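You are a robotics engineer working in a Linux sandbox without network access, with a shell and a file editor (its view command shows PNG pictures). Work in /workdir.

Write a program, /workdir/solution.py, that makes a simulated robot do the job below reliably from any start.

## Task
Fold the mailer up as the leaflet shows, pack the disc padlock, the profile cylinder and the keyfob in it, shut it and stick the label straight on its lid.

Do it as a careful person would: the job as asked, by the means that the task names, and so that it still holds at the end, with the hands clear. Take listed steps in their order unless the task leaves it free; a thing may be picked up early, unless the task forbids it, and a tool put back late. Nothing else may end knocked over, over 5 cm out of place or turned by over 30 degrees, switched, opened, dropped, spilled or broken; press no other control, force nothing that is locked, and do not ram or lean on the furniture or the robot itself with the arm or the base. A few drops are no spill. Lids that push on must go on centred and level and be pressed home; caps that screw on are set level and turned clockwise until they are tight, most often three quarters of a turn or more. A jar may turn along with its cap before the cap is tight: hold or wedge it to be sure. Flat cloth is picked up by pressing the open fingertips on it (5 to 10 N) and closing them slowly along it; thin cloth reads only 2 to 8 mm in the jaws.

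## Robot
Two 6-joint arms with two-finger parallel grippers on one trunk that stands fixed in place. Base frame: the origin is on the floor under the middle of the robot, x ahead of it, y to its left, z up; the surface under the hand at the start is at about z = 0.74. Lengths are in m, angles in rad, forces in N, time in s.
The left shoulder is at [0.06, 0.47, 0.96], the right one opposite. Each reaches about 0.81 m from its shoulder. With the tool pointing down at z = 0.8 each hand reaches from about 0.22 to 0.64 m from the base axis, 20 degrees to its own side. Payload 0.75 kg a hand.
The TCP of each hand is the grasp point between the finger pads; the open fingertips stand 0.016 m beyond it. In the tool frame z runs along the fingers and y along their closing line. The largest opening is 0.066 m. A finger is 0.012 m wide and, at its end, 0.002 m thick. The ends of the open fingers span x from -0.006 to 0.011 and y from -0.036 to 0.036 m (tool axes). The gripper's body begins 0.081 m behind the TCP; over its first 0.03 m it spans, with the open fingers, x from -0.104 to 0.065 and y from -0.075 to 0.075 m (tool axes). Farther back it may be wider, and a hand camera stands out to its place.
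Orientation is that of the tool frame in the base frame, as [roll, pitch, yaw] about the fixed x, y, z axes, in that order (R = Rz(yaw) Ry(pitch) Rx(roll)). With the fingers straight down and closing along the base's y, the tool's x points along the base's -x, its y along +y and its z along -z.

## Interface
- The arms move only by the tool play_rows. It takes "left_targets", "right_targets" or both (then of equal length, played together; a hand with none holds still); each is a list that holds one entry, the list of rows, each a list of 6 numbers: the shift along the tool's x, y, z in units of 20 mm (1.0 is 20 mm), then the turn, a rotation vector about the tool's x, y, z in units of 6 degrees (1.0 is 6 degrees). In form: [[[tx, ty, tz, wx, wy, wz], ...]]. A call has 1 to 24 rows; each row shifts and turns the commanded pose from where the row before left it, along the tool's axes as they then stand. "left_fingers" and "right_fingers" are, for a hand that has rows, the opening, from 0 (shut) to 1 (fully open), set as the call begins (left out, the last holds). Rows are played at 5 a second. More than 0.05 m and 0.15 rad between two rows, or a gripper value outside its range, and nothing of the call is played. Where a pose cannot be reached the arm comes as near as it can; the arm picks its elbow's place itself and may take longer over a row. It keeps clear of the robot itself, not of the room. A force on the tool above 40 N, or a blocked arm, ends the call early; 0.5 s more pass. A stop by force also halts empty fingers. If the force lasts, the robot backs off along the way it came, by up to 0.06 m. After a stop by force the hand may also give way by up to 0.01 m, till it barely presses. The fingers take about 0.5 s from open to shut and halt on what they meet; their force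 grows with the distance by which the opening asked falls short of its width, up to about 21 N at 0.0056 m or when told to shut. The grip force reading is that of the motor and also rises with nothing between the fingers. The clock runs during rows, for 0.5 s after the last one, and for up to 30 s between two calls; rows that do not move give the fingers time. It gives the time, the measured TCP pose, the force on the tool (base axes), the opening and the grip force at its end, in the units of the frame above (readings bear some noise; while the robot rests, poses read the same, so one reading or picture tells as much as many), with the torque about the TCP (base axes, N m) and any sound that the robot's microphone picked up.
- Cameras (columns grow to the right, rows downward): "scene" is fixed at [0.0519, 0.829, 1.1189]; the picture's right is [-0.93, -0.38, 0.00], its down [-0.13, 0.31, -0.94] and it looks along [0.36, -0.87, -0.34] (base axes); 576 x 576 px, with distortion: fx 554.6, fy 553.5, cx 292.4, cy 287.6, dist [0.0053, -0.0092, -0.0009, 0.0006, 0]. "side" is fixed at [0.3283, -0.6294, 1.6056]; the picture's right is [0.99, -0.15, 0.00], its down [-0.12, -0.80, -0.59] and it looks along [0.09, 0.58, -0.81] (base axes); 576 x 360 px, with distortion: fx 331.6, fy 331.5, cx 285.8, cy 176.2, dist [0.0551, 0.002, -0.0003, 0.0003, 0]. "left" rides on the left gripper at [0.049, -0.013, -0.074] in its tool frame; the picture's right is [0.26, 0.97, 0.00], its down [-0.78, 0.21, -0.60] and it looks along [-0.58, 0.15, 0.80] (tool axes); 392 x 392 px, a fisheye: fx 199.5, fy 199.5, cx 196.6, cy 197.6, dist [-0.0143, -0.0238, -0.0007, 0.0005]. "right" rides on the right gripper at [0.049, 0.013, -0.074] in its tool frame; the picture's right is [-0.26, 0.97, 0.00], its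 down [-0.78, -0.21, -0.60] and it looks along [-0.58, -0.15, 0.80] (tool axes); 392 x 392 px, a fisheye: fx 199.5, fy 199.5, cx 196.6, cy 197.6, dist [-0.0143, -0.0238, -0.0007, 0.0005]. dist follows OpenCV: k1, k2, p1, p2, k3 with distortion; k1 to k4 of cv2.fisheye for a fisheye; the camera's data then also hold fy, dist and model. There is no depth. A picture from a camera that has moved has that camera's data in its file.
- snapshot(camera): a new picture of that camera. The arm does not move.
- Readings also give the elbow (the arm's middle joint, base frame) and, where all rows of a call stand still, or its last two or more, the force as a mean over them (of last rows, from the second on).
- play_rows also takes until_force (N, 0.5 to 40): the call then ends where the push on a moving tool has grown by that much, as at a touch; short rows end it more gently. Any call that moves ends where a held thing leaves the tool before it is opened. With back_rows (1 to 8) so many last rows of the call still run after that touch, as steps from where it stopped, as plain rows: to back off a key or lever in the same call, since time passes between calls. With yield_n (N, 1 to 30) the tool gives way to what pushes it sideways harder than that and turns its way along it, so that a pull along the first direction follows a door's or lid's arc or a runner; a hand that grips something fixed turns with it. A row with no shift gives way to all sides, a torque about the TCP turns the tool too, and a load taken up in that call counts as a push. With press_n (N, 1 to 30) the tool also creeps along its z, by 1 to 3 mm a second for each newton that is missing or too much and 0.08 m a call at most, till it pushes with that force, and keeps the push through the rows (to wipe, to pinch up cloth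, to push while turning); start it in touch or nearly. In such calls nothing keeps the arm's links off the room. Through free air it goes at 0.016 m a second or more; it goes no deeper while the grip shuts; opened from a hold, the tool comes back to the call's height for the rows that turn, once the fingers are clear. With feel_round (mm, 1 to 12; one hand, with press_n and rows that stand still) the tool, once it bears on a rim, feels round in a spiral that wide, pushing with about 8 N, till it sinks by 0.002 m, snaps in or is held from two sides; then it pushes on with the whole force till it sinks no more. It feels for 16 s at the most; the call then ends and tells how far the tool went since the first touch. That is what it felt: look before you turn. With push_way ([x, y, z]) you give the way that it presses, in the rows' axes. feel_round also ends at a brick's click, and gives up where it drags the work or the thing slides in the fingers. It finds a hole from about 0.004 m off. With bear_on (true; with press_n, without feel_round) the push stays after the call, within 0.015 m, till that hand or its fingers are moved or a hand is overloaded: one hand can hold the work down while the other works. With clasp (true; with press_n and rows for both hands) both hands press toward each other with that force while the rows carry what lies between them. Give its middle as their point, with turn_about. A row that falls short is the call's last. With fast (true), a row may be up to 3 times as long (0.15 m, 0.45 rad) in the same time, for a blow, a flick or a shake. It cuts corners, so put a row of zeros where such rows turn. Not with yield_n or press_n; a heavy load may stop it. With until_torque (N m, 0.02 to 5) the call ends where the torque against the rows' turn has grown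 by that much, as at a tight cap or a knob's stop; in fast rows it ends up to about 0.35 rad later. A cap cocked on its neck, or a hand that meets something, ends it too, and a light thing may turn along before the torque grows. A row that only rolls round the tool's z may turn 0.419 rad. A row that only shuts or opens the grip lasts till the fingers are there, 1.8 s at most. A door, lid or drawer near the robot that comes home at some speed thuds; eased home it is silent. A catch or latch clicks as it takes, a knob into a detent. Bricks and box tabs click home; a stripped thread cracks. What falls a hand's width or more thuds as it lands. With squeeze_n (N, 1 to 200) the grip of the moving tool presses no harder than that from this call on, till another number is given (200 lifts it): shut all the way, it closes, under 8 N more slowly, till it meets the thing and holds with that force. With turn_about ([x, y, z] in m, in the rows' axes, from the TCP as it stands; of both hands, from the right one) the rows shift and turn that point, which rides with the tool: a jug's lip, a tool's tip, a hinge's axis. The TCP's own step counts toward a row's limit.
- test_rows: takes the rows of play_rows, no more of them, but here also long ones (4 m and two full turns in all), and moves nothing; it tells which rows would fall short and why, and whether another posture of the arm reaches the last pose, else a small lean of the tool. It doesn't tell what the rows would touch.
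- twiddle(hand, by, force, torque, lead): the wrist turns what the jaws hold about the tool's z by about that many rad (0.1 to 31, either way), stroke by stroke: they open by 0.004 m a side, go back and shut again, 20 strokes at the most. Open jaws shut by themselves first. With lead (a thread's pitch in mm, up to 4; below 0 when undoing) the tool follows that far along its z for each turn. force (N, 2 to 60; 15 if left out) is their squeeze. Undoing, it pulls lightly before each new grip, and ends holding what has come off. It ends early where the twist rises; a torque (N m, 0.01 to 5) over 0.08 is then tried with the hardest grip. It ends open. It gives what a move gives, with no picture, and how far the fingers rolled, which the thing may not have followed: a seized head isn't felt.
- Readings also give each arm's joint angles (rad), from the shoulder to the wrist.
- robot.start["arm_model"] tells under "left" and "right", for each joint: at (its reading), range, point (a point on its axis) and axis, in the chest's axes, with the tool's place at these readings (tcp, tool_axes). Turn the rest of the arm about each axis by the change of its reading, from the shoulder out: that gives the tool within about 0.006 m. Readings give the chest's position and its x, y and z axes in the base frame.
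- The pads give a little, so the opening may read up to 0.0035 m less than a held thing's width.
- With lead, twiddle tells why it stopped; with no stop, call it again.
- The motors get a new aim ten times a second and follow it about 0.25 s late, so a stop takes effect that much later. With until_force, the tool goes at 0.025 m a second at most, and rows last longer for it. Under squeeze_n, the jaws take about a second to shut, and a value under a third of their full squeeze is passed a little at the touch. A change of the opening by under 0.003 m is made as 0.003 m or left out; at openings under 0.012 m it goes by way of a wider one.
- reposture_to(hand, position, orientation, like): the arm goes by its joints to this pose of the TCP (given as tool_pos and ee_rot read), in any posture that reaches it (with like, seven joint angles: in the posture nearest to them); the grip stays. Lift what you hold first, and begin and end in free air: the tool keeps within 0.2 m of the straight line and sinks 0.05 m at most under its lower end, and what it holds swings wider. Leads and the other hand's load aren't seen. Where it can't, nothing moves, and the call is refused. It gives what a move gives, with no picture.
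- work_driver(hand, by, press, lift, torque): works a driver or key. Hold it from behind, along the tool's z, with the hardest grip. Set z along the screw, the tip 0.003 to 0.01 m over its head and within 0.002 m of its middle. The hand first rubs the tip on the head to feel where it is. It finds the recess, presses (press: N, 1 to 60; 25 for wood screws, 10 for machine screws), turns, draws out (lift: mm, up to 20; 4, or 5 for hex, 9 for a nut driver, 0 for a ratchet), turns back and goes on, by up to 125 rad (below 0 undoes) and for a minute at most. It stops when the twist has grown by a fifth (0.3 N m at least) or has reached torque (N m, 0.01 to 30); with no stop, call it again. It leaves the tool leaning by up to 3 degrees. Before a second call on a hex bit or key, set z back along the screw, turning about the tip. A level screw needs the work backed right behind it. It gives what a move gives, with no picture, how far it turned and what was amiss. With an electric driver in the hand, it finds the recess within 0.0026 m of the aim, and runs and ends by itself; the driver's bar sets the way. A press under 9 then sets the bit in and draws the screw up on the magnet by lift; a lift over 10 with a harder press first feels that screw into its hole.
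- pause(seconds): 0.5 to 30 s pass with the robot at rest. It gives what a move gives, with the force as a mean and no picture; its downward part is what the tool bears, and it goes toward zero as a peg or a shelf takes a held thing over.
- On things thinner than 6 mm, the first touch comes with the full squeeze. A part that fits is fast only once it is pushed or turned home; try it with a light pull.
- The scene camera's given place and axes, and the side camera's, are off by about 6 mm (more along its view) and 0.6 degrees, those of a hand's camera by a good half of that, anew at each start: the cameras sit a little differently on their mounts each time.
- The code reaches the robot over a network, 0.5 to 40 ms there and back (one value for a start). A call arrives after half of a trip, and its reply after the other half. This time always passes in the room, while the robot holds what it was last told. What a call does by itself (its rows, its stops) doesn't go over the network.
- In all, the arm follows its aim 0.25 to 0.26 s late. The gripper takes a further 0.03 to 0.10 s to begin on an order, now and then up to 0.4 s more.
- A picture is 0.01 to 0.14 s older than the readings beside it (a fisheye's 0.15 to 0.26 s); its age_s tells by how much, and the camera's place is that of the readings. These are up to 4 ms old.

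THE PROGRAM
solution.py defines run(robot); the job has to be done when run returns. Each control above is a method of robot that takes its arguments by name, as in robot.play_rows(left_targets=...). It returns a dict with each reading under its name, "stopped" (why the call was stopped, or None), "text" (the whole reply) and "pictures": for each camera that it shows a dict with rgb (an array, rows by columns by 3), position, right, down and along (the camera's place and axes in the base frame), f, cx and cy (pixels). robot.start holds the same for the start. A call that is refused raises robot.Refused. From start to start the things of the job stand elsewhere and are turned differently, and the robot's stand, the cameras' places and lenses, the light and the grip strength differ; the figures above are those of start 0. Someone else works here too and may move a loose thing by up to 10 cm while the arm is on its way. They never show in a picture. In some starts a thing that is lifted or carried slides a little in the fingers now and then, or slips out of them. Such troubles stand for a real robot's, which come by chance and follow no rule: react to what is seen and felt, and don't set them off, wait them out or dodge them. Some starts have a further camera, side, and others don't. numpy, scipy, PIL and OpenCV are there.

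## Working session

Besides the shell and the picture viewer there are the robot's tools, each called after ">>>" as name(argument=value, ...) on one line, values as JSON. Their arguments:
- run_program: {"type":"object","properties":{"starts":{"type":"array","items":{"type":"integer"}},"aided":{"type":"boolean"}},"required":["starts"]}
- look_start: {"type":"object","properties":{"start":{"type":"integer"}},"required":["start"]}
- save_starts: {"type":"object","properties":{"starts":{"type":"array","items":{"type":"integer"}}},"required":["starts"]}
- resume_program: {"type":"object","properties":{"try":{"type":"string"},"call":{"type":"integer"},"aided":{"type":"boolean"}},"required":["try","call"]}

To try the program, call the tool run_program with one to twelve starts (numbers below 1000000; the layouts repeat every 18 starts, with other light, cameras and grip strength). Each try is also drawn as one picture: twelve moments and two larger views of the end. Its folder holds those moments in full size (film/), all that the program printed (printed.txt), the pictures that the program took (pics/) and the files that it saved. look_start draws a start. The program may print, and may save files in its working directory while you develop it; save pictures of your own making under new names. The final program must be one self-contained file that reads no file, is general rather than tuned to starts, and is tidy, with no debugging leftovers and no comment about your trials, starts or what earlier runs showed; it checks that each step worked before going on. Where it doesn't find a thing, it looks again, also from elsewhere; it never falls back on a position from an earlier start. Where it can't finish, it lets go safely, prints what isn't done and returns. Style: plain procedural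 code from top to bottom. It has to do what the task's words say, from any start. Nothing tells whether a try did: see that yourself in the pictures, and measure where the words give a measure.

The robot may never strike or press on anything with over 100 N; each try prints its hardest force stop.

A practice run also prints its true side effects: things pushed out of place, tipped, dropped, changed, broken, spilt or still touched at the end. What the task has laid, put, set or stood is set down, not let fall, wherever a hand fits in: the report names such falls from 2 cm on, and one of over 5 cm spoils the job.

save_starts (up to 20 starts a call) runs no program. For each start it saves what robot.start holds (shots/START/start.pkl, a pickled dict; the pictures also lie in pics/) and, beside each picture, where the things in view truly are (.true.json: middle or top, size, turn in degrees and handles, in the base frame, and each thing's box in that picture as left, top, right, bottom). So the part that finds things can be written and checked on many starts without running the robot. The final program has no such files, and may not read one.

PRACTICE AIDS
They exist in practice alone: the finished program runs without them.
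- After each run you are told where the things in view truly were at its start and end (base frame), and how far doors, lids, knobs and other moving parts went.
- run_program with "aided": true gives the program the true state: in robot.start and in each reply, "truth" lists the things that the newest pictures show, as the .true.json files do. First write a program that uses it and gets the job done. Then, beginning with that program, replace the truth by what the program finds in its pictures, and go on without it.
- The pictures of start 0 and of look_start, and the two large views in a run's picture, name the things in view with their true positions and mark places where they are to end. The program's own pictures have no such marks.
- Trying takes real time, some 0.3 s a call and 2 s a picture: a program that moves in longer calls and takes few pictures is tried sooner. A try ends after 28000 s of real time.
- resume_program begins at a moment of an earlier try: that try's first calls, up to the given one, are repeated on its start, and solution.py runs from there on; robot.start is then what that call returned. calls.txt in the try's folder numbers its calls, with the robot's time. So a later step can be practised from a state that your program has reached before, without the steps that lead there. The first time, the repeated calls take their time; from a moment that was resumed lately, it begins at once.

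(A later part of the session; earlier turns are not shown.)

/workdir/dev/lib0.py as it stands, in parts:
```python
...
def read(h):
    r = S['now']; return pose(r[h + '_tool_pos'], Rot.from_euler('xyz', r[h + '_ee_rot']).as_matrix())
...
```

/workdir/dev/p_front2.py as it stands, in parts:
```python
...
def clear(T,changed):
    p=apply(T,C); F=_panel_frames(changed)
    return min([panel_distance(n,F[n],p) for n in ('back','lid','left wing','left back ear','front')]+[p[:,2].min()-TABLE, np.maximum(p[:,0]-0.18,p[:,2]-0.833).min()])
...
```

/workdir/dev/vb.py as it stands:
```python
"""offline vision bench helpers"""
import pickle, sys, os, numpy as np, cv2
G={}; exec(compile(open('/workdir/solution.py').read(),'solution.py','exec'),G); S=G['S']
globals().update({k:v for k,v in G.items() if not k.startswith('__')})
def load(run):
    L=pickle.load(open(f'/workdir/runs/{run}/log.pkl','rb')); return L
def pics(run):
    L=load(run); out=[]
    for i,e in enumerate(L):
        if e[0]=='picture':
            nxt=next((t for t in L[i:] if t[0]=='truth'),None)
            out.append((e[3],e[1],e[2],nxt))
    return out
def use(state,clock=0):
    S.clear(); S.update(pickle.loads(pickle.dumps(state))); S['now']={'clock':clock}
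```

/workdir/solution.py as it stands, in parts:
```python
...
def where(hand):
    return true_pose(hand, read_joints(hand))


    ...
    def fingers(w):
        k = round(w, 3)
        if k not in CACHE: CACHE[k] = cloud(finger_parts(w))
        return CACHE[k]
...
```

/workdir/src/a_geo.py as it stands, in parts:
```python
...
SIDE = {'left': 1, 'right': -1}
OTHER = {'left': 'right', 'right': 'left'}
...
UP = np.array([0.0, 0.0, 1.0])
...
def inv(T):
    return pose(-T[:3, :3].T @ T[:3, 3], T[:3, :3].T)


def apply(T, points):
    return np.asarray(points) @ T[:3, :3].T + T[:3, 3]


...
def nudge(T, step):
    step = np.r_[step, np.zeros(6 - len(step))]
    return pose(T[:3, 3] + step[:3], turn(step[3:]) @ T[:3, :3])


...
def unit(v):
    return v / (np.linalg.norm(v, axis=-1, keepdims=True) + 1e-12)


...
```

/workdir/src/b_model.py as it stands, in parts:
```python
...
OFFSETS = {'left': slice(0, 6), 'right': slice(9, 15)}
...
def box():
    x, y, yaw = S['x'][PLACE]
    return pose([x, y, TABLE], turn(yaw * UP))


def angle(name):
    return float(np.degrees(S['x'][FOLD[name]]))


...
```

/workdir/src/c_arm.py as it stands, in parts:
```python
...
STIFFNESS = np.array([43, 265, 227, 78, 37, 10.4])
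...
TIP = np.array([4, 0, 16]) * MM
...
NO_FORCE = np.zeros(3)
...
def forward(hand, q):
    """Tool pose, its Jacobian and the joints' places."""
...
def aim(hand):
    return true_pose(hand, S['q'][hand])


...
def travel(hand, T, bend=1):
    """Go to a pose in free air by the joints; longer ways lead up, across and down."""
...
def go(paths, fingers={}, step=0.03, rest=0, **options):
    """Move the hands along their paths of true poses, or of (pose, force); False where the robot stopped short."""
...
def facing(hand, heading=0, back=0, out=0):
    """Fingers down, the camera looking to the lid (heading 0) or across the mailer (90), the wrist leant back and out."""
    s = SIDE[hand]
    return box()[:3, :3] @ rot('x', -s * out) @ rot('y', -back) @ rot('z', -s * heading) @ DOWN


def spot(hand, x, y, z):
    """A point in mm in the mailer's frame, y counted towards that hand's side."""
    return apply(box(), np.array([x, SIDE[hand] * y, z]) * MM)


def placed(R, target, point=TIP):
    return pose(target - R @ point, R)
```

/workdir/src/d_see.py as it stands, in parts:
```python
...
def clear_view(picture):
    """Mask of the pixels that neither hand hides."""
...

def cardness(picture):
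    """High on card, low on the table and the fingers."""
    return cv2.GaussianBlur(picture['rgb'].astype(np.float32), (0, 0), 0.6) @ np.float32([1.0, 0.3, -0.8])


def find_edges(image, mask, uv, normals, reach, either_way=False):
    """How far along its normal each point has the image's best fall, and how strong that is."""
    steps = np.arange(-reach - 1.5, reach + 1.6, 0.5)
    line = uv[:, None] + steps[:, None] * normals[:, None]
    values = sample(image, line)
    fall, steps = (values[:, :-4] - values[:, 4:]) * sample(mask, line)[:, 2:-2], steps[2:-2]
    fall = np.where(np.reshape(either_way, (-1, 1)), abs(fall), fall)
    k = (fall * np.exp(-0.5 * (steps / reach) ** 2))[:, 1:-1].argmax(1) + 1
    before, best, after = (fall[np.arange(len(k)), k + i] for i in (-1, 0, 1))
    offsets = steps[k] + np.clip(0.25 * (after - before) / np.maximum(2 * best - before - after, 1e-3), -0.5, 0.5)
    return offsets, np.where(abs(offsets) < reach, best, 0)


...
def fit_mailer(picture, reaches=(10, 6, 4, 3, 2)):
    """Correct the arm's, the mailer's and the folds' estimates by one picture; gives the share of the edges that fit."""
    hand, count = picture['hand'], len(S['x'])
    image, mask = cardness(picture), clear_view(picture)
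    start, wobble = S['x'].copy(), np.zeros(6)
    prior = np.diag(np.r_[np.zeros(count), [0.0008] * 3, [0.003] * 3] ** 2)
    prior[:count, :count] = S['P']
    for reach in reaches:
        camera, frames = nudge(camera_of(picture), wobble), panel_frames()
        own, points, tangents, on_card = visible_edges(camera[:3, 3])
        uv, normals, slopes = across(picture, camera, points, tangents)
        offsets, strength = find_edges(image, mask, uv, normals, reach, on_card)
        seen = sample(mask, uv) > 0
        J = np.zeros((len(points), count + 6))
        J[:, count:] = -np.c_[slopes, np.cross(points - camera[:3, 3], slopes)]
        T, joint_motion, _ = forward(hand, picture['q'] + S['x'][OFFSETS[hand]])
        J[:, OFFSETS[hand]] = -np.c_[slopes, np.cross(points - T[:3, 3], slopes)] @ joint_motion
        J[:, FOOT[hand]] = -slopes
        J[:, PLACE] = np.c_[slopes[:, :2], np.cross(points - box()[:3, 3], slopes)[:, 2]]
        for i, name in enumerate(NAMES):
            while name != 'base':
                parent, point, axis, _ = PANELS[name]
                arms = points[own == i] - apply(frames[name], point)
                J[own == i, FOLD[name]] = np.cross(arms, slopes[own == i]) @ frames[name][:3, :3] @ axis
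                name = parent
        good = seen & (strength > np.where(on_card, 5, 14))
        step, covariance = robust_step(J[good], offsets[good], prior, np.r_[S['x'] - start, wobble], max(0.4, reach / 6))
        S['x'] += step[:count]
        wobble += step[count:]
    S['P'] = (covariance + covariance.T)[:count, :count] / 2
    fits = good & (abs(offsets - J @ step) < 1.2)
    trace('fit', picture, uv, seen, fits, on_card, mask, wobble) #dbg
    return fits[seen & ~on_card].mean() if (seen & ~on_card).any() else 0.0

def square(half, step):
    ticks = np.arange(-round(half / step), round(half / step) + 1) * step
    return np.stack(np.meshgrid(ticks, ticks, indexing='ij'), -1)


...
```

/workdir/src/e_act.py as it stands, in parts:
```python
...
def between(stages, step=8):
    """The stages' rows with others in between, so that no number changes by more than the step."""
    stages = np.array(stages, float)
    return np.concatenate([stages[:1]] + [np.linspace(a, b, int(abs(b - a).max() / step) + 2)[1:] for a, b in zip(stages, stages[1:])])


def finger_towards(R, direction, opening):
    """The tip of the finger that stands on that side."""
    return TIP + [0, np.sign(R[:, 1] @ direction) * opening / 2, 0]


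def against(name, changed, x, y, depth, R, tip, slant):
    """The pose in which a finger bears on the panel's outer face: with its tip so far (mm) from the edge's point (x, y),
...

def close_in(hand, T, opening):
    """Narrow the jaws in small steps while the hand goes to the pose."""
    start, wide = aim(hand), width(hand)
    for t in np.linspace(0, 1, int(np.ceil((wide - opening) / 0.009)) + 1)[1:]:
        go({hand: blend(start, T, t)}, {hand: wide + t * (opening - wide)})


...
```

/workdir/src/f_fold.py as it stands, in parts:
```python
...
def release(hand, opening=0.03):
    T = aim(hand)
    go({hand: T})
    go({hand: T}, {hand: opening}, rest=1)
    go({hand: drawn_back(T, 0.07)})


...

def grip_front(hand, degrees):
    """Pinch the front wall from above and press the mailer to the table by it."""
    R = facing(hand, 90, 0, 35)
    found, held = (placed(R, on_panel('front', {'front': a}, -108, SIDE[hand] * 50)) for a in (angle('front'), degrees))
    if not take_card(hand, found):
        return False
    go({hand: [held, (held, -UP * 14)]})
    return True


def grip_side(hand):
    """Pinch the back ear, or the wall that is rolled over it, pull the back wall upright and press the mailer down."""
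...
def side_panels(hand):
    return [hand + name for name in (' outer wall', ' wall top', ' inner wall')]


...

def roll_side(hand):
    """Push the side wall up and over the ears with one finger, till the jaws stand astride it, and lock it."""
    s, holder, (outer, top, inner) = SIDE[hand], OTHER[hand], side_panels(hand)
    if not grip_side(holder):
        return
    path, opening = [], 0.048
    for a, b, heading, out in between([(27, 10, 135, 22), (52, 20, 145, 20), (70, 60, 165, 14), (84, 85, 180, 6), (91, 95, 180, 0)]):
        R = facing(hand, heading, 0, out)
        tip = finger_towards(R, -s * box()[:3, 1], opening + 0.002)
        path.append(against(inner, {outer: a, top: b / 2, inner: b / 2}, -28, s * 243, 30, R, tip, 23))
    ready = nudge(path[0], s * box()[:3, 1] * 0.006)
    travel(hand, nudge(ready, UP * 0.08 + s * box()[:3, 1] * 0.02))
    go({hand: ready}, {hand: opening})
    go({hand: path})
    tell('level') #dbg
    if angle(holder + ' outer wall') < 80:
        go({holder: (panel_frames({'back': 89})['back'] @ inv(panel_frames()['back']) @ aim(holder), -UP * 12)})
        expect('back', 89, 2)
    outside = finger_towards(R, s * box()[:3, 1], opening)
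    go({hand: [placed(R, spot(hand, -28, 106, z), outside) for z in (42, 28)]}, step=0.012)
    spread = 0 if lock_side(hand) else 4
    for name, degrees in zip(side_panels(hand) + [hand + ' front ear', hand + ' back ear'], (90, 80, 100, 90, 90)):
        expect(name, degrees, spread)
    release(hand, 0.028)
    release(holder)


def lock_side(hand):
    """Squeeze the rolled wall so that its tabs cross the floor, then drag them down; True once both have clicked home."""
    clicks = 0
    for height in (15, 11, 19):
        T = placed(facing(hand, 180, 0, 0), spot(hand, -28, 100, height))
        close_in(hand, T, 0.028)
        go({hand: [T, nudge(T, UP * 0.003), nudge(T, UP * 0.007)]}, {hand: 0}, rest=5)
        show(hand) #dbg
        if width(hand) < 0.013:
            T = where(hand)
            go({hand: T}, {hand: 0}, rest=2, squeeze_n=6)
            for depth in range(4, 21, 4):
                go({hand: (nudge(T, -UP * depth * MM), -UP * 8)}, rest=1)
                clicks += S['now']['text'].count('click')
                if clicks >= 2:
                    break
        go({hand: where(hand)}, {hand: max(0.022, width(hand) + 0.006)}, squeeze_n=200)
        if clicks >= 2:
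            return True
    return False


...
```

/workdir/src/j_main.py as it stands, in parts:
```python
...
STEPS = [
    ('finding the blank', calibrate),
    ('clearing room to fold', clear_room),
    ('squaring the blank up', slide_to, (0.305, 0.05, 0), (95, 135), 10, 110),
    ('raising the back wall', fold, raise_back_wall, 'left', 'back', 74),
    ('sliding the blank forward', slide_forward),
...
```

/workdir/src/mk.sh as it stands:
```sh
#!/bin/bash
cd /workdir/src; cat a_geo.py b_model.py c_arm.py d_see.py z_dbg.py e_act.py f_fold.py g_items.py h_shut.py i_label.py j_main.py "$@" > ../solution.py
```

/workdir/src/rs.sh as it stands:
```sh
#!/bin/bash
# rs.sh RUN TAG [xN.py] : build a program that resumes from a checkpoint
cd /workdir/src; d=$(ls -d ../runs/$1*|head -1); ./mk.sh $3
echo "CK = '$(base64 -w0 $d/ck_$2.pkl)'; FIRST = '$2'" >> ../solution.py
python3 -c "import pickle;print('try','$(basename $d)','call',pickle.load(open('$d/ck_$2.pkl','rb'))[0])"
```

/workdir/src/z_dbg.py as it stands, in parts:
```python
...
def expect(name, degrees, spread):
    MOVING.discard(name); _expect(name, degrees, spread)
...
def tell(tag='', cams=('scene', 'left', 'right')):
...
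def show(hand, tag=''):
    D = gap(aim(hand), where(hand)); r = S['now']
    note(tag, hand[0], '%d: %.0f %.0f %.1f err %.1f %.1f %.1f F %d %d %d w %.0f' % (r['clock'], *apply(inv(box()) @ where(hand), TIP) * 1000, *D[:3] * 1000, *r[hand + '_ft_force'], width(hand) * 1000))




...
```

View /workdir/v/m.png

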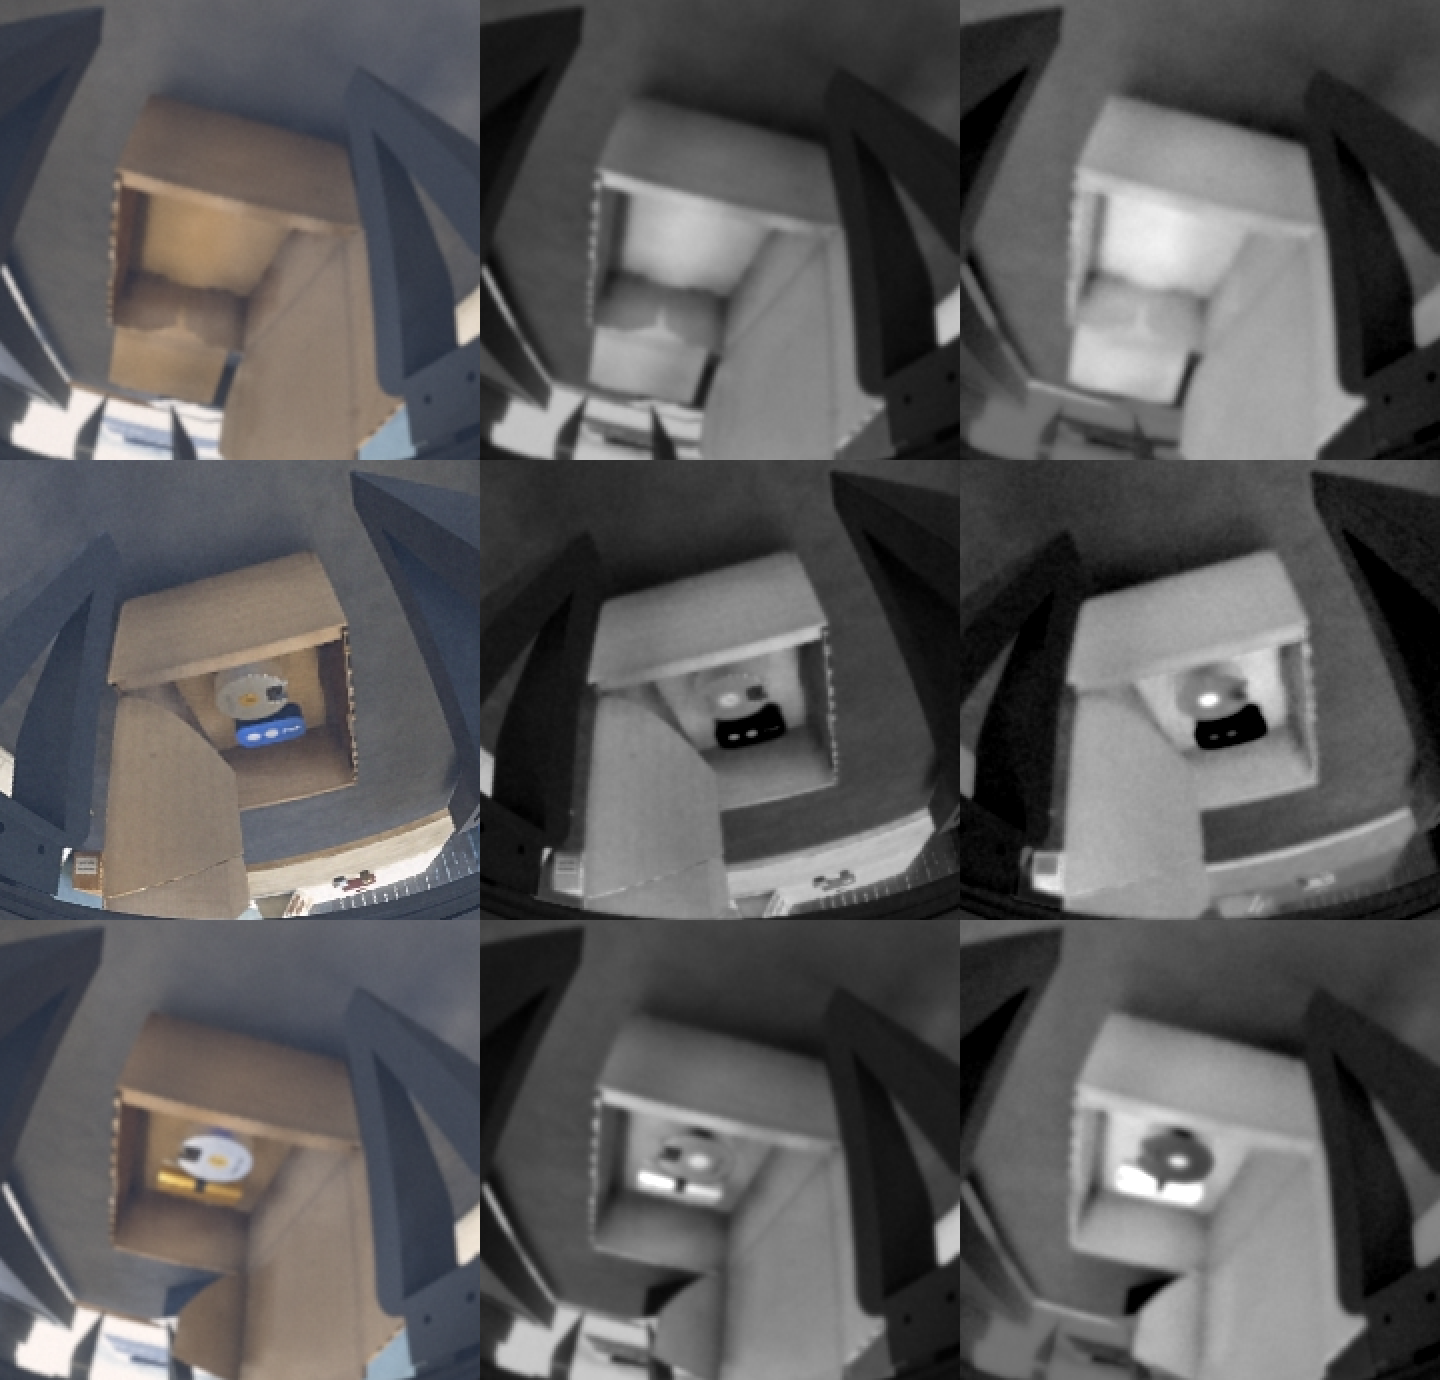

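```bash
cd /workdir/src; python3 - <<'E'
import re
s=open('d_see.py').read()
s=s.replace('''def cardness(picture):
    """High on card, low on the table and the fingers."""
    return cv2.GaussianBlur(picture['rgb'].astype(np.float32), (0, 0), 0.6) @ np.float32([1.0, 0.3, -0.8])
''','''def warmth_and_shade(picture):
    """Two images, each relative to the light nearby: red over blue, which is high on card, and brightness."""
    image = cv2.GaussianBlur(picture['rgb'].astype(np.float32), (0, 0), 0.7)
    light = cv2.GaussianBlur(image.mean(2), (0, 0), 5) + 20
    return 150 * (image[..., 0] - image[..., 2]) / light, 150 * image.mean(2) / light
''')
s=s.replace("image, mask = cardness(picture), clear_view(picture)","(warmth, shade), mask = warmth_and_shade(picture), clear_view(picture)")
s=s.replace("offsets, strength = find_edges(image, mask, uv, normals, reach, on_card)","offsets, strength = np.where(on_card, find_edges(shade, mask, uv, normals, reach, True), find_edges(warmth, mask, uv, normals, reach))")
s=s.replace("np.where(on_card, 5, 14)","np.where(on_card, 5, 9)")
s=s.replace("fall = np.where(np.reshape(either_way, (-1, 1)), abs(fall), fall)","fall = abs(fall) if either_way else fall")
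open('d_see.py','w').write(s)
E
cp ../solution.py /tmp/sol_old.py; ./mk.sh; cd ../dev; cat > vb1.py <<'E'
import sys; sys.path.insert(0,'/workdir/dev')
import pickle, numpy as np, cv2, os
from vb import pics
os.makedirs('/tmp/vb',exist_ok=True); os.chdir('/tmp/vb')
Gs=[]
for f in sys.argv[2:]:
    G={}; exec(compile(open(f).read(),f,'exec'),G); G['trace']=lambda *a:None; Gs.append(G)
for run in sys.argv[1].split(','):
  for c,p,s,t in pics(run):
    if c<170 or abs(p['opening']-0.066)>0.003: continue
    out=[]
    for G in Gs:
        S=G['S']; S.clear(); S.update(pickle.loads(pickle.dumps(s)))
        cam=G['apply'](G['inv'](G['box']()),G['camera_of'](p)[:3,3])
        if abs(cam[0])>0.15 or abs(cam[1])>0.25: break
        sh=G['fit_mailer'](p,(12,8,5,3,2))
        e=''
        if t and t[3]-c<12 and 'centre' in t[2]:
            m=t[2]; e='(%4.1f %4.1f %4.1f)'%(*(np.array(m['centre'][:2])-S['x'][G['PLACE']][:2])*1000,m['yaw']+90-np.degrees(S['x'][G['PLACE']][2]))
            d=[G['angle'](n)-a for n,a in t[1].items() if abs(a)>2]; e+=' ang %.1f'%np.sqrt(np.mean(np.square(d)))
        out.append('%.2f %s'%(sh,e))
    if out: print(run[4:],int(c),p['hand'][0],' | '.join(out))
E
python3 vb1.py 058_start15,058_start3 /tmp/sol_old.py /workdir/solution.py
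```

```text
start15 182 l 0.94  | 0.91 
start15 184 r 0.99  | 0.92 
start15 306 l 0.90 ( 2.8 -0.6 -0.3) ang 0.4 | 0.86 ( 2.9 -1.2 -0.3) ang 0.5
start15 314 r 0.95 ( 2.4  1.0  0.0) ang 1.0 | 0.88 ( 2.3  1.3  0.0) ang 0.6
start15 344 l 0.88  | 0.86 
start15 346 r 0.98  | 0.89 
start15 394 l 0.91 ( 3.4 -1.1  0.1) ang 2.4 | 0.89 ( 3.6 -1.6  0.1) ang 3.0
start15 402 r 0.94 ( 2.7  0.1  0.0) ang 0.9 | 0.87 ( 2.8  0.4 -0.0) ang 1.0
start15 448 r 0.93 ( 2.6  1.1 -0.2) ang 2.0 | 0.86 ( 2.7  1.3 -0.2) ang 2.1
start15 456 l 0.85 ( 2.4 -0.3 -0.2) ang 2.1 | 0.87 ( 2.4 -0.6 -0.2) ang 2.8
start15 563 l 0.80 ( 3.1 -0.7 -0.0) ang 1.1 | 0.86 ( 3.3 -1.2 -0.0) ang 1.0
start15 571 r 0.84 ( 2.4  1.2 -0.2) ang 0.6 | 0.88 ( 2.5  1.4 -0.3) ang 0.6
start15 613 l 0.77 ( 2.5 -0.8  0.2) ang 1.7 | 0.88 ( 2.5 -1.2  0.2) ang 2.0
start15 621 r 0.86 ( 2.8  0.8 -0.0) ang 1.9 | 0.87 ( 2.9  1.2 -0.1) ang 1.9
start15 663 r 0.83 ( 3.3  0.7 -0.3) ang 1.9 | 0.84 ( 3.6  1.4 -0.4) ang 1.9
start15 671 l 0.68 ( 3.7 -1.1 -0.2) ang 1.7 | 0.87 ( 4.0 -1.4 -0.1) ang 1.5
start15 721 l 0.64 ( 3.2 -2.2 -0.2) ang 0.9 | 0.82 ( 3.4 -2.1 -0.3) ang 0.9
start15 729 r 0.83 ( 2.9  0.2 -0.4) ang 1.2 | 0.85 ( 3.1  1.1 -0.5) ang 1.4
start15 781 l 0.56 ( 3.5 -0.4  0.6) ang 0.8 | 0.84 ( 3.4 -0.4  0.4) ang 0.8
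start15 789 r 0.84 ( 3.3  0.9  0.2) ang 0.8 | 0.87 ( 3.7  1.9  0.0) ang 0.9
start15 839 r 0.81  | 0.87 
start15 847 l 0.42 ( 1.1 -12.1  0.3) ang 2.0 | 0.88 ( 3.2  0.3 -0.0) ang 1.2
start15 901 r 0.86 ( 2.9  1.8  0.0) ang 0.8 | 0.93 ( 3.0  1.9 -0.0) ang 0.8
start15 908 l 0.60 ( 2.8 -1.3  0.4) ang 0.7 | 0.92 ( 2.6 -1.2  0.3) ang 0.7
start15 944 l 0.76  | 0.86 
start15 975 l 0.79  | 0.91 
start15 1007 l 0.75  | 0.90 
start15 1063 r 0.88  | 0.90 
start15 1073 l 0.48  | 0.81 
start3 193 l 0.98  | 0.94 
start3 195 r 0.92  | 0.87 
start3 215 l 0.99  | 0.91 
start3 218 r 1.00  | 0.94 
start3 339 l 0.98 (-1.1  0.5 -0.1) ang 2.4 | 0.89 (-1.0 -0.0 -0.1) ang 2.4
start3 347 r 0.98 (-1.2  2.6  0.1) ang 0.5 | 0.90 (-1.2  3.0  0.1) ang 0.5
start3 376 l 0.96  | 0.92 
start3 378 r 0.98  | 0.90 
start3 424 l 0.98 (-1.5  0.6  0.2) ang 2.2 | 0.90 (-1.4  0.3  0.2) ang 2.4
start3 432 r 0.93 (-2.1  2.4  0.2) ang 1.1 | 0.88 (-2.0  2.6  0.2) ang 1.3
start3 478 r 0.93 (-1.9  2.9  0.1) ang 2.6 | 0.87 (-1.9  3.1  0.1) ang 2.9
start3 486 l 0.94 (-1.9  1.0  0.1) ang 1.7 | 0.89 (-1.9  0.8  0.1) ang 2.0
start3 593 l 0.91 (-1.6  0.8  0.7) ang 1.8 | 0.86 (-1.5  0.3  0.7) ang 1.3
start3 601 r 0.88 (-2.3  3.8  0.5) ang 0.7 | 0.88 (-2.2  4.1  0.5) ang 0.9
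start3 642 l 0.87 (-2.3  0.1 -0.3) ang 1.9 | 0.90 (-2.3 -0.3 -0.3) ang 2.0
start3 650 r 0.86 (-2.0  2.8 -0.4) ang 1.4 | 0.87 (-1.8  2.7 -0.4) ang 1.4
start3 691 r 0.88 (-1.5  3.2  0.3) ang 1.0 | 0.89 (-1.4  3.6  0.2) ang 0.7
start3 699 l 0.81 (-1.1  0.7  0.4) ang 1.7 | 0.89 (-0.8  0.6  0.5) ang 1.2
start3 749 l 0.73 (-1.1 -0.0  0.7) ang 1.3 | 0.87 (-1.1 -0.0  0.6) ang 0.9
start3 757 r 0.73 (-2.0  2.0  0.5) ang 1.2 | 0.81 (-2.0  2.7  0.4) ang 1.4
start3 829 l 0.36  | 0.43 
start3 844 r 0.65 (-2.3  3.8  0.2) ang 16.8 | 0.67 (-2.2  4.6  0.1) ang 16.8
start3 918 l 0.41 ( 5.4 -21.0  1.1) ang 31.3 | 0.32 ( 4.5 -24.3  2.6) ang 31.2
start3 928 r 0.62 (-3.0  4.2  0.0) ang 33.1 | 0.66 (-2.8  4.5 -0.1) ang 33.1
start3 1000 l 0.58 (-3.3  3.2  0.3) ang 45.5 | 0.64 (-3.9  2.6  0.3) ang 45.6
start3 1007 r 0.83 (-4.1  4.2  0.1) ang 22.1 | 0.84 (-4.1  4.5  0.1) ang 21.7
start3 1081 l 0.56 (-4.4  3.7  0.4) ang 45.3 | 0.62 (-3.6  2.6  0.2) ang 45.4
start3 1089 r 0.80 (-3.5  4.5 -0.0) ang 26.3 | 0.81 (-3.5  4.9 -0.1) ang 26.3
```

```bash
cd /workdir/dev; sed 's/(0, 0), 5) + 20/(0, 0), 12) + 20/' ../solution.py > /tmp/s1.py;  sed 's/(0, 0), 5) + 20/(0, 0), 12) + 20/; s/150 \* (image\[..., 0\] - image\[..., 2\]) \/ light/150 * (image[..., 0] - 0.85 * image[..., 2]) \/ light/' ../solution.py > /tmp/s2.py; python3 vb1.py 058_start15,058_start3 /workdir/solution.py /tmp/s1.py /tmp/s2.py | grep ang | head -32
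```

```text
start15 306 l 0.86 ( 2.9 -1.2 -0.3) ang 0.5 | 0.87 ( 2.9 -0.8 -0.3) ang 0.4 | 0.89 ( 2.8 -0.8 -0.3) ang 0.4
start15 314 r 0.88 ( 2.3  1.3  0.0) ang 0.6 | 0.89 ( 2.3  1.1  0.0) ang 0.9 | 0.95 ( 2.4  1.1  0.0) ang 1.0
start15 394 l 0.89 ( 3.6 -1.6  0.1) ang 3.0 | 0.89 ( 3.6 -1.4  0.1) ang 2.7 | 0.90 ( 3.5 -1.3  0.1) ang 2.7
start15 402 r 0.87 ( 2.8  0.4 -0.0) ang 1.0 | 0.89 ( 2.7  0.2  0.0) ang 0.9 | 0.93 ( 2.7  0.2  0.0) ang 0.8
start15 448 r 0.86 ( 2.7  1.3 -0.2) ang 2.1 | 0.87 ( 2.7  1.3 -0.2) ang 2.0 | 0.90 ( 2.6  1.3 -0.2) ang 1.9
start15 456 l 0.87 ( 2.4 -0.6 -0.2) ang 2.8 | 0.87 ( 2.3 -0.5 -0.2) ang 2.6 | 0.86 ( 2.3 -0.4 -0.2) ang 2.3
start15 563 l 0.86 ( 3.3 -1.2 -0.0) ang 1.0 | 0.85 ( 3.2 -1.0 -0.0) ang 0.9 | 0.87 ( 3.2 -1.0  0.0) ang 0.7
start15 571 r 0.88 ( 2.5  1.4 -0.3) ang 0.6 | 0.88 ( 2.4  1.3 -0.2) ang 0.7 | 0.89 ( 2.4  1.3 -0.2) ang 0.7
start15 613 l 0.88 ( 2.5 -1.2  0.2) ang 2.0 | 0.87 ( 2.4 -1.0  0.2) ang 2.1 | 0.88 ( 2.5 -0.9  0.2) ang 2.0
start15 621 r 0.87 ( 2.9  1.2 -0.1) ang 1.9 | 0.87 ( 2.9  1.0 -0.1) ang 1.8 | 0.90 ( 2.8  0.9 -0.0) ang 1.9
start15 663 r 0.84 ( 3.6  1.4 -0.4) ang 1.9 | 0.87 ( 3.5  1.2 -0.4) ang 1.8 | 0.89 ( 3.3  0.9 -0.4) ang 1.7
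start15 671 l 0.87 ( 4.0 -1.4 -0.1) ang 1.5 | 0.87 ( 3.9 -1.3 -0.2) ang 1.6 | 0.87 ( 3.8 -1.1 -0.1) ang 1.7
start15 721 l 0.82 ( 3.4 -2.1 -0.3) ang 0.9 | 0.81 ( 3.3 -2.1 -0.3) ang 1.0 | 0.80 ( 3.4 -2.2 -0.2) ang 1.0
start15 729 r 0.85 ( 3.1  1.1 -0.5) ang 1.4 | 0.84 ( 3.1  0.8 -0.5) ang 1.5 | 0.87 ( 2.9  0.6 -0.4) ang 1.4
start15 781 l 0.84 ( 3.4 -0.4  0.4) ang 0.8 | 0.83 ( 3.4 -0.3  0.4) ang 0.8 | 0.81 ( 3.4 -0.2  0.4) ang 0.8
start15 789 r 0.87 ( 3.7  1.9  0.0) ang 0.9 | 0.87 ( 3.6  1.7  0.1) ang 0.8 | 0.90 ( 3.5  1.5  0.1) ang 0.8
start15 847 l 0.88 ( 3.2  0.3 -0.0) ang 1.2 | 0.87 ( 3.3  0.5 -0.0) ang 1.2 | 0.83 ( 3.3  0.6 -0.1) ang 1.3
start15 901 r 0.93 ( 3.0  1.9 -0.0) ang 0.8 | 0.93 ( 3.0  1.8 -0.0) ang 0.8 | 0.93 ( 2.9  1.8 -0.0) ang 0.8
start15 908 l 0.92 ( 2.6 -1.2  0.3) ang 0.7 | 0.92 ( 2.7 -1.0  0.4) ang 0.7 | 0.88 ( 2.8 -1.0  0.4) ang 0.7
start3 339 l 0.89 (-1.0 -0.0 -0.1) ang 2.4 | 0.89 (-1.1  0.2 -0.1) ang 2.4 | 0.94 (-1.1  0.4 -0.1) ang 2.4
start3 347 r 0.90 (-1.2  3.0  0.1) ang 0.5 | 0.90 (-1.2  2.7  0.1) ang 0.5 | 0.97 (-1.3  2.7  0.1) ang 0.5
start3 424 l 0.90 (-1.4  0.3  0.2) ang 2.4 | 0.90 (-1.4  0.4  0.2) ang 2.3 | 0.93 (-1.4  0.5  0.2) ang 2.3
start3 432 r 0.88 (-2.0  2.6  0.2) ang 1.3 | 0.89 (-2.0  2.4  0.2) ang 1.3 | 0.92 (-2.1  2.5  0.2) ang 1.2
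start3 478 r 0.87 (-1.9  3.1  0.1) ang 2.9 | 0.88 (-1.9  2.9  0.1) ang 2.9 | 0.88 (-1.9  3.0  0.1) ang 2.8
start3 486 l 0.89 (-1.9  0.8  0.1) ang 2.0 | 0.89 (-2.0  0.9  0.1) ang 1.8 | 0.91 (-1.9  0.8  0.1) ang 1.8
start3 593 l 0.86 (-1.5  0.3  0.7) ang 1.3 | 0.87 (-1.6  0.5  0.7) ang 1.2 | 0.91 (-1.6  0.5  0.7) ang 1.8
start3 601 r 0.88 (-2.2  4.1  0.5) ang 0.9 | 0.89 (-2.4  3.9  0.5) ang 0.7 | 0.91 (-2.3  4.0  0.5) ang 0.8
start3 642 l 0.90 (-2.3 -0.3 -0.3) ang 2.0 | 0.90 (-2.3 -0.1 -0.3) ang 2.0 | 0.92 (-2.4 -0.1 -0.3) ang 2.0
start3 650 r 0.87 (-1.8  2.7 -0.4) ang 1.4 | 0.88 (-1.9  2.5 -0.4) ang 1.4 | 0.89 (-2.0  2.7 -0.4) ang 1.4
start3 691 r 0.89 (-1.4  3.6  0.2) ang 0.7 | 0.88 (-1.5  3.3  0.2) ang 0.9 | 0.89 (-1.5  3.3  0.2) ang 1.0
start3 699 l 0.89 (-0.8  0.6  0.5) ang 1.2 | 0.91 (-0.8  0.7  0.5) ang 1.2 | 0.91 (-1.0  0.6  0.5) ang 1.2
start3 749 l 0.87 (-1.1 -0.0  0.6) ang 0.9 | 0.89 (-1.1  0.0  0.7) ang 1.0 | 0.86 (-1.1 -0.2  0.7) ang 0.9
```

```bash
cd /workdir/src; sed -i 's/(0, 0), 5) + 20/(0, 0), 12) + 20/; s/150 \* (image\[..., 0\] - image\[..., 2\]) \/ light/150 * (image[..., 0] - 0.85 * image[..., 2]) \/ light/' d_see.py; cd ../dev; cat > lg.py <<'E'
"""lg.py RUN_startN t0 t1 : the hands' places in the mailer's frame"""
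import sys,pickle,numpy as np,glob
G={}; d=sorted(glob.glob(f'/workdir/runs/{sys.argv[1]}*'),key=len)[0]; exec(open(d+'/solution.py').read(),G); S=G['S']
G['trace']=lambda *a:None; G['note']=lambda *a:print(*a)
L=pickle.load(open(d+'/log.pkl','rb')); t0,t1=float(sys.argv[2]),float(sys.argv[3])
S.update(next((e[2] for e in L if e[0]=="picture"),None) or pickle.load(open(glob.glob(d+'/ck_*')[0],'rb'))[1]); last={}
for e in L:
    if e[0]=='picture' and e[3]<t1:
        S.update(e[2])
        if e[3]>t0-60: G['fit_mailer'](e[1],(25,15,8,5,3,2))
        if e[3]>t0: print('place',S['x'][G['PLACE']].round(4))
    if e[0]=='move' and t0<=e[1]['clock']<=t1:
        S['now']=e[1]; S['q']=e[2]
        for h in G['HANDS']:
            if h not in last or abs(last[h]-np.r_[e[2][h],G['width'](h)/10]).max()>1e-4: G['show'](h)
            last[h]=np.r_[e[2][h],G['width'](h)/10]
    if e[0]=='truth' and t0<=e[3]<=t1: print(e[3],e[2].get('centre'),e[2].get('yaw'),G['brief'](e[1]))
E
python3 lg.py 058_start3 757 784; python3 lg.py 058_start15 729 757; ls ../runs/058_start3/film
```

```text
 l 757: -25 198 109.6 err 0.3 -0.8 -0.4 F 1 0 0 w 66
 r 757: -26 -201 107.2 err -0.9 -1.0 -2.8 F 2 2 -4 w 66
place [0.395  0.0889 0.0444]
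757.5 [0.393, 0.091, 0.741] -87.0 front=86 LOW=37 LWT=4 LIW=10 LFE=93 LW=4 RFE=91
 r 760: -26 -196 325.6 err 2.6 3.2 125.9 F -12 -11 -8 w 66
 r 762: -24 -160 321.8 err -9.1 33.1 -5.1 F 11 17 8 w 66
 r 763: 6 -116 222.3 err 28.0 44.8 -99.5 F -9 -13 -2 w 66
 r 764: 18 -97 117.8 err 10.4 19.9 -104.6 F 1 2 3 w 66
 r 765: 28 -99 91.7 err 0.1 -1.0 -1.9 F -1 -1 2 w 40
 r 766: 39 -99 58.3 err 1.4 0.8 3.3 F -2 -3 2 w 40
 r 767: 40 -99 57.2 err 1.8 0.7 2.2 F -8 -12 1 w 2
 r 769: 30 -99 51.0 err 2.8 0.7 1.9 F 8 12 -3 w 2
 l 772: -26 202 321.7 err 3.2 -1.9 111.9 F 1 0 -4 w 66
 l 774: -46 261 343.4 err -27.3 65.6 21.8 F 7 -1 4 w 66
 l 775: -48 261 232.8 err -2.2 0.5 -110.6 F 0 0 4 w 66
 l 776: -47 262 117.4 err 1.1 0.7 -115.4 F 1 0 3 w 66
 l 777: -47 242 37.7 err -1.4 -0.0 0.2 F 1 0 2 w 48
 l 781: -25 105 66.2 err 2.2 18.9 -3.8 F -12 19 5 w 46
 r 781: 60 -141 46.2 err 33.9 -37.8 -3.0 F 6 -6 6 w 4
781.8 [0.413, 0.027, 0.741] -76.0 back=92 front=89 LOW=29 LWT=22 LIW=74 LFE=93 LW=3 RBE=117 RFE=91
 r 782: 60 -140 45.8 err 37.6 -37.3 -0.8 F 10 -1 7 w 4
 l 783: -23 92 56.3 err 4.2 10.0 28.3 F 0 0 1 w 48
 r 783: 62 -142 45.8 err 39.8 -39.1 -0.9 F 0 -4 1 w 2
 l 729: -23 200 110.3 err -0.3 0.7 0.3 F 4 -3 -2 w 66
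 r 729: -25 -201 108.4 err -0.2 -0.6 -1.6 F 7 8 -3 w 66
place [ 0.3851  0.0978 -0.0628]
729.6 [0.388, 0.098, 0.741] -94.0 front=89 LOW=37 LWT=5 LIW=10 LFE=89 LW=4 RFE=90
 r 732: -26 -198 327.4 err 1.8 1.8 124.8 F -10 -12 -7 w 66
 r 734: -9 -151 335.8 err 10.7 43.1 6.9 F -9 -15 -8 w 66
 r 735: 9 -116 229.0 err 19.8 33.5 -106.9 F 1 2 3 w 66
 r 736: 17 -99 117.2 err 8.9 17.2 -111.7 F 1 1 2 w 66
 r 737: 26 -99 92.2 err 1.0 -0.9 -0.5 F 1 2 3 w 40
 r 738: 38 -101 54.1 err 1.2 -1.3 -0.2 F 0 1 3 w 40
 r 740: 37 -101 52.7 err 0.9 -1.3 -1.6 F -1 -3 4 w 2
 r 741: 28 -99 51.2 err 1.0 0.5 2.1 F 8 14 -3 w 2
 l 744: -22 200 321.4 err 3.2 -2.2 112.1 F 1 0 -3 w 66
 l 746: -47 261 341.9 err -25.1 70.2 20.6 F 7 -1 3 w 66
 l 747: -49 261 232.4 err -1.6 0.1 -109.5 F 0 0 2 w 66
 l 748: -46 263 117.1 err 2.4 1.5 -115.3 F 0 0 3 w 66
 l 749: -46 243 38.0 err -0.4 1.0 0.5 F 1 0 3 w 48
 l 753: -26 88 71.4 err 2.3 1.5 1.3 F -4 6 3 w 48
753.9 [0.386, 0.098, 0.741] -94.0 back=86 front=88 LOW=90 LWT=68 LIW=23 LBE=92 LFE=90 RBE=90 RFE=90
 r 754: 22 -102 44.9 err -2.2 -1.6 -1.7 F 4 10 4 w 2
 l 756: -27 82 28.6 err 0.6 -0.5 0.5 F 1 -1 4 w 48
 l 756: -28 86 23.5 err -0.1 -1.8 -0.2 F 2 -3 4 w 41
00_0s.png
01_49s.png
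02_96s.png
03_191s.png
04_293s.png
05_430s.png
06_542s.png
07_634s.png
08_737s.png
09_915s.png
10_1008s.png
11_1096s.png
```

```bash
cd /workdir/src; cat > x17.py <<'E'
LOUD = 1; LAST = 12
def roll_test(hand):
    s, holder, (outer, top, inner) = SIDE[hand], OTHER[hand], side_panels(hand)
    grip_side(holder)
    path, opening, tags = [], 0.048, []
    for a, b, heading, out in between([(27, 10, 135, 22), (52, 20, 145, 20), (70, 60, 165, 14), (84, 85, 180, 6), (91, 95, 180, 0)]):
        R = facing(hand, heading, 0, out)
        tip = finger_towards(R, -s * box()[:3, 1], opening + 0.002)
        path.append(against(inner, {outer: a, top: b / 2, inner: b / 2}, -28, s * 243, 30, R, tip, 23)); tags.append((round(a), round(b), (apply(inv(box()) @ path[-1], tip) * 1000).round()))
    ready = nudge(path[0], s * box()[:3, 1] * 0.006)
    travel(hand, nudge(ready, UP * 0.08 + s * box()[:3, 1] * 0.02))
    go({hand: ready}, {hand: opening})
    for T, tag in list(zip(path, tags))[:12]:
        go({hand: T}); tell(tag, ('scene', 'right'))
    raise RuntimeError('x')
STEPS[11] = ('x', roll_test, 'left')
E
./rs.sh 058_start3 11 x17.py
```

```text
try 058_start3 call 540
```

>>> resume_program(try="058_start3", call=540, aided=true)

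```text
start 3: the program ran to its end; ended at 794 s after 59 calls; force stops 0; side effects: none; picture: runs/059_start3/film.png
truly, at the start (base frame, m): mailer middle [0.271, 0.135, 0.741], turned -105.0 degrees; disc padlock middle [0.439, 0.44, 0.749], turned 42.0 degrees; mailer inside top [0.275, 0.134, 0.743], turned -105.0 degrees; profile cylinder middle [0.481, 0.286, 0.748], turned 109.0 degrees; keyfob middle [0.601, 0.202, 0.748], turned 162.0 degrees; label middle [0.533, -0.281, 0.815], turned -101.0 degrees; mailer right back ear middle [0.33, -0.012, 0.741], turned to 0.0 degrees (shut 90.0, open 0.0); mailer right outer wall middle [0.237, 0.003, 0.741], turned to 0.0 degrees (shut 90.0, open 0.0); mailer right wall top middle [0.227, -0.033, 0.741], turned to 0.0 degrees (shut 90.0, open 0.0); mailer right inner wall middle [0.218, -0.068, 0.741], turned to 0.0 degrees (shut 90.0, open 0.0); mailer back wall middle [0.363, 0.111, 0.741], turned to -0.0 degrees (shut 90.0, open 0.0); mailer right front ear middle [0.148, 0.036, 0.741], turned to -0.0 degrees (shut 90.0, open 0.0); mailer right lid wing middle [0.425, -0.026, 0.741], turned to 0.0 degrees (shut 90.0, open 0.0); mailer left inner wall middle [0.324, 0.339, 0.741], turned to 0.0 degrees (shut 90.0, open 0.0); mailer front wall middle [0.179, 0.159, 0.741], turned to 0.0 degrees (shut 90.0, open 0.0); mailer lid middle [0.454, 0.088, 0.741], turned to -0.0 degrees (shut 90.0, open 0.0)
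truly, at the end (base frame, m): mailer middle [0.378, 0.072, 0.741], turned -77.0 degrees; disc padlock middle [0.456, 0.482, 0.749], turned -90.0 degrees; mailer inside top [0.382, 0.073, 0.743], turned -77.0 degrees; profile cylinder middle [0.339, 0.521, 0.748], turned 0.0 degrees; keyfob middle [0.533, 0.54, 0.748], turned 0.0 degrees; label middle [0.533, -0.281, 0.815], turned -101.0 degrees; mailer tuck flap middle [0.456, 0.09, 0.957], turned to 0.0 degrees (shut 90.0, open 0.0); mailer left lid wing middle [0.423, 0.202, 0.869], turned to -1.4 degrees (shut 90.0, open 0.0); mailer right lid wing middle [0.476, -0.026, 0.869], turned to 0.1 degrees (shut 90.0, open 0.0); mailer lid middle [0.449, 0.088, 0.868], turned to 0.8 degrees (shut 90.0, open 0.0); mailer left inner wall middle [0.336, 0.252, 0.809], turned to 8.3 degrees (shut 90.0, open 0.0); mailer left wall top middle [0.342, 0.228, 0.783], turned to 2.6 degrees (shut 90.0, open 0.0); mailer left back ear middle [0.392, 0.177, 0.776], turned to 92.0 degrees (shut 90.0, open 0.0); mailer right front ear middle [0.365, -0.032, 0.775], turned to 93.1 degrees (shut 90.0, open 0.0); mailer left front ear middle [0.321, 0.16, 0.775], turned to 92.5 degrees (shut 90.0, open 0.0); mailer right back ear middle [0.437, -0.015, 0.776], turned to 94.5 degrees (shut 90.0, open 0.0)
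truly, parts that move: mailer right back ear turns from 90 (shut) to 0 (open) degrees: 0 at the start, -15.3 to 164.3 on the way, 94.5 at the end; mailer right outer wall turns from 90 (shut) to 0 (open) degrees: 0 at the start, -2.6 to 2.4 on the way, 0 at the end; mailer right wall top turns from 90 (shut) to 0 (open) degrees: 0 at the start, -0.1 to 3.2 on the way, 0.4 at the end; mailer right inner wall turns from 90 (shut) to 0 (open) degrees: 0 at the start, 0 to 0.8 on the way, 0.8 at the end; mailer back wall turns from 90 (shut) to 0 (open) degrees: -0 at the start, -0 to 92.2 on the way, 84.4 at the end; mailer right front ear turns from 90 (shut) to 0 (open) degrees: -0 at the start, -17.8 to 166.2 on the way, 93.1 at the end; mailer right lid wing turns from 90 (shut) to 0 (open) degrees: 0 at the start, 0 to 0.1 on the way, 0.1 at the end; mailer left inner wall turns from 90 (shut) to 0 (open) degrees: 0 at the start, 0 to 23.3 on the way, 8.3 at the end
  756 == step 11 x
  777 TRUE (27, 10, array([-28., 220.,  44.])) (-3 1 1 tilt 0) back=89 front=87 LOW=36 LWT=4 LIW=9 RBE=90 RFE=93
  777 TRUE (33, 12, array([-28., 209.,  59.])) (-3 1 1 tilt 0) back=89 front=87 LOW=41 LWT=4 LIW=9 RBE=90 RFE=93
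  778 TRUE (40, 15, array([-28., 198.,  72.])) (-3 1 1 tilt 0) back=89 front=87 LOW=47 LWT=4 LIW=9 RBE=90 RFE=93
  779 TRUE (46, 18, array([-28., 184.,  83.])) (-3 1 1 tilt 0) back=89 front=87 LOW=53 LWT=4 LIW=9 LFE=93 RBE=90 RFE=93
  779 TRUE (52, 20, array([-28., 169.,  93.])) (-3 1 1 tilt 0) back=89 front=86 LOW=59 LWT=5 LIW=10 LFE=93 RBE=90 RFE=93
  780 TRUE (55, 27, array([-28., 156.,  98.])) (-3 -4 2 tilt 1) back=90 front=87 LOW=60 LWT=6 LIW=12 LFE=93 RBE=93 RFE=93
  781 TRUE (58, 33, array([-28., 142., 101.])) (0 -15 4 tilt 2) back=91 front=88 LOW=59 LWT=7 LIW=13 LFE=93 RBE=98 RFE=93
  782 TRUE (61, 40, array([-28., 131., 102.])) (2 -23 6 tilt 3) back=92 front=87 LOW=58 LWT=8 LIW=14 RBE=101 RFE=93
  782 TRUE (64, 47, array([-28., 121., 102.])) (5 -30 8 tilt 3) back=92 front=86 LOW=58 LWT=8 LIW=15 LW=-2 RBE=104 RFE=93
  783 TRUE (67, 53, array([-28., 111., 101.])) (8 -38 9 tilt 2) back=92 front=87 LOW=57 LWT=9 LIW=16 LW=-2 RBE=107 RFE=93
  784 TRUE (70, 60, array([-28., 102.,  99.])) (11 -44 10 tilt 2) back=92 front=86 LOW=55 LWT=10 LIW=18 RBE=109 RFE=93
  785 TRUE (74, 66, array([-28.,  93.,  96.])) (14 -50 10 tilt 0) back=91 front=88 LOW=54 LWT=12 LIW=20 RBE=112 RFE=93
Stopped at x: x. Not done: x, lifting the right side, locking the right side, packing the profile cylinder, packing the keyfob, packing the disc padlock, folding the right wing, folding the left wing, shutting the lid, sticking the label on.
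  793 end
time 793.6 retries []
```

```bash
cd /workdir/src; python3 - <<'E'
s=open('e_act.py').read()
s=s.replace('''def close_in(''','''def wanting(hand):
    """The further push at the fingertips that would bring the hand to where it was sent."""
    T, J, _ = forward(hand, S['q'][hand] + S['x'][OFFSETS[hand]])
    J = J[:3] + np.cross(J[3:].T, T[:3, :3] @ TIP).T
    return np.linalg.solve((J / STIFFNESS) @ J.T + 3e-4 * np.eye(3), apply(aim(hand), TIP) - apply(where(hand), TIP))


def push_through(hand, path, limit=14):
    """Follow the path step by step against the card's spring, while the holding hand keeps the mailer in its place."""
    other, push, brace = OTHER[hand], NO_FORCE, NO_FORCE
    held, down = aim(other), S['force'][other] * UP
    for T in path:
        if not go({hand: (T, push), other: (held, down + (brace - 0.7 * push) * [1, 1, 0])}):
            return False
        show(hand); show(other) #dbg
        push, brace = (unit(f) * min(limit, np.linalg.norm(f)) for f in (push + 0.7 * wanting(hand), brace + 0.7 * wanting(other) * [1, 1, 0]))
    return True


def close_in(''')
open('e_act.py','w').write(s)
s=open('f_fold.py').read()
a=s.index('def roll_side'); b=s.index('def lock_side')
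s=s[:a]+'''def roll_side(hand):
    """Push the side wall up and over the ears with one finger, till the jaws stand astride it, and lock it."""
    s, holder, (outer, top, inner) = SIDE[hand], OTHER[hand], side_panels(hand)
    if not grip_front(holder, 88, 25, 18):
        return
    path, opening = [], 0.048
    for a, b in between([(27, 10), (52, 20), (70, 60), (84, 85), (91, 95)]):
        b = max(b, min(95, angle(top) + angle(inner) - 5))
        heading, out = (np.interp(a + b, (37, 72, 130, 169, 186), steps) for steps in ((135, 145, 165, 180, 180), (22, 20, 14, 6, 0)))
        R = facing(hand, heading, 0, out)
        tip = finger_towards(R, -s * box()[:3, 1], opening + 0.002)
        path.append(against(inner, {outer: a, top: b / 2, inner: b / 2}, -28, s * 243, 30, R, tip, 23))
    ready = nudge(path[0], s * box()[:3, 1] * 0.006)
    travel(hand, nudge(ready, UP * 0.08 + s * box()[:3, 1] * 0.02))
    go({hand: ready}, {hand: opening})
    push_through(hand, path + path[-1:])
    tell('level') #dbg
    outside = finger_towards(R, s * box()[:3, 1], opening)
    go({hand: [placed(R, spot(hand, -28, 106, z), outside) for z in (42, 28)], holder: (aim(holder), -UP * 14)}, step=0.012)
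    tell('astride') #dbg
    spread = 0 if lock_side(hand) else 4
    for name, degrees in zip(side_panels(hand) + [hand + ' front ear', hand + ' back ear'], (90, 80, 100, 90, 90)):
        expect(name, degrees, spread)
    expect('back', 85, 5)
    release(hand, 0.028)
    release(holder)


'''+s[b:]
s=s.replace("def grip_front(hand, degrees):","def grip_front(hand, degrees, y=50, force=14):").replace("-108, SIDE[hand] * 50))","-108, SIDE[hand] * y))").replace("go({hand: [held, (held, -UP * 14)]})\n    return True","go({hand: [held, (held, -UP * force)]})\n    return True")
open('f_fold.py','w').write(s)
E
./mk.sh; python3 fake.py 3 14 | sed -n '/step 11/,$p'
```

```text
== step 11
== step 12
== step 13
time 475.5 retries []
calls 599 time 475.5
```

```bash
cd /workdir/src; echo "LOUD = 1; LAST = 14" > x18.py; ./rs.sh 058_start3 11 x18.py
```

```text
try 058_start3 call 540
```

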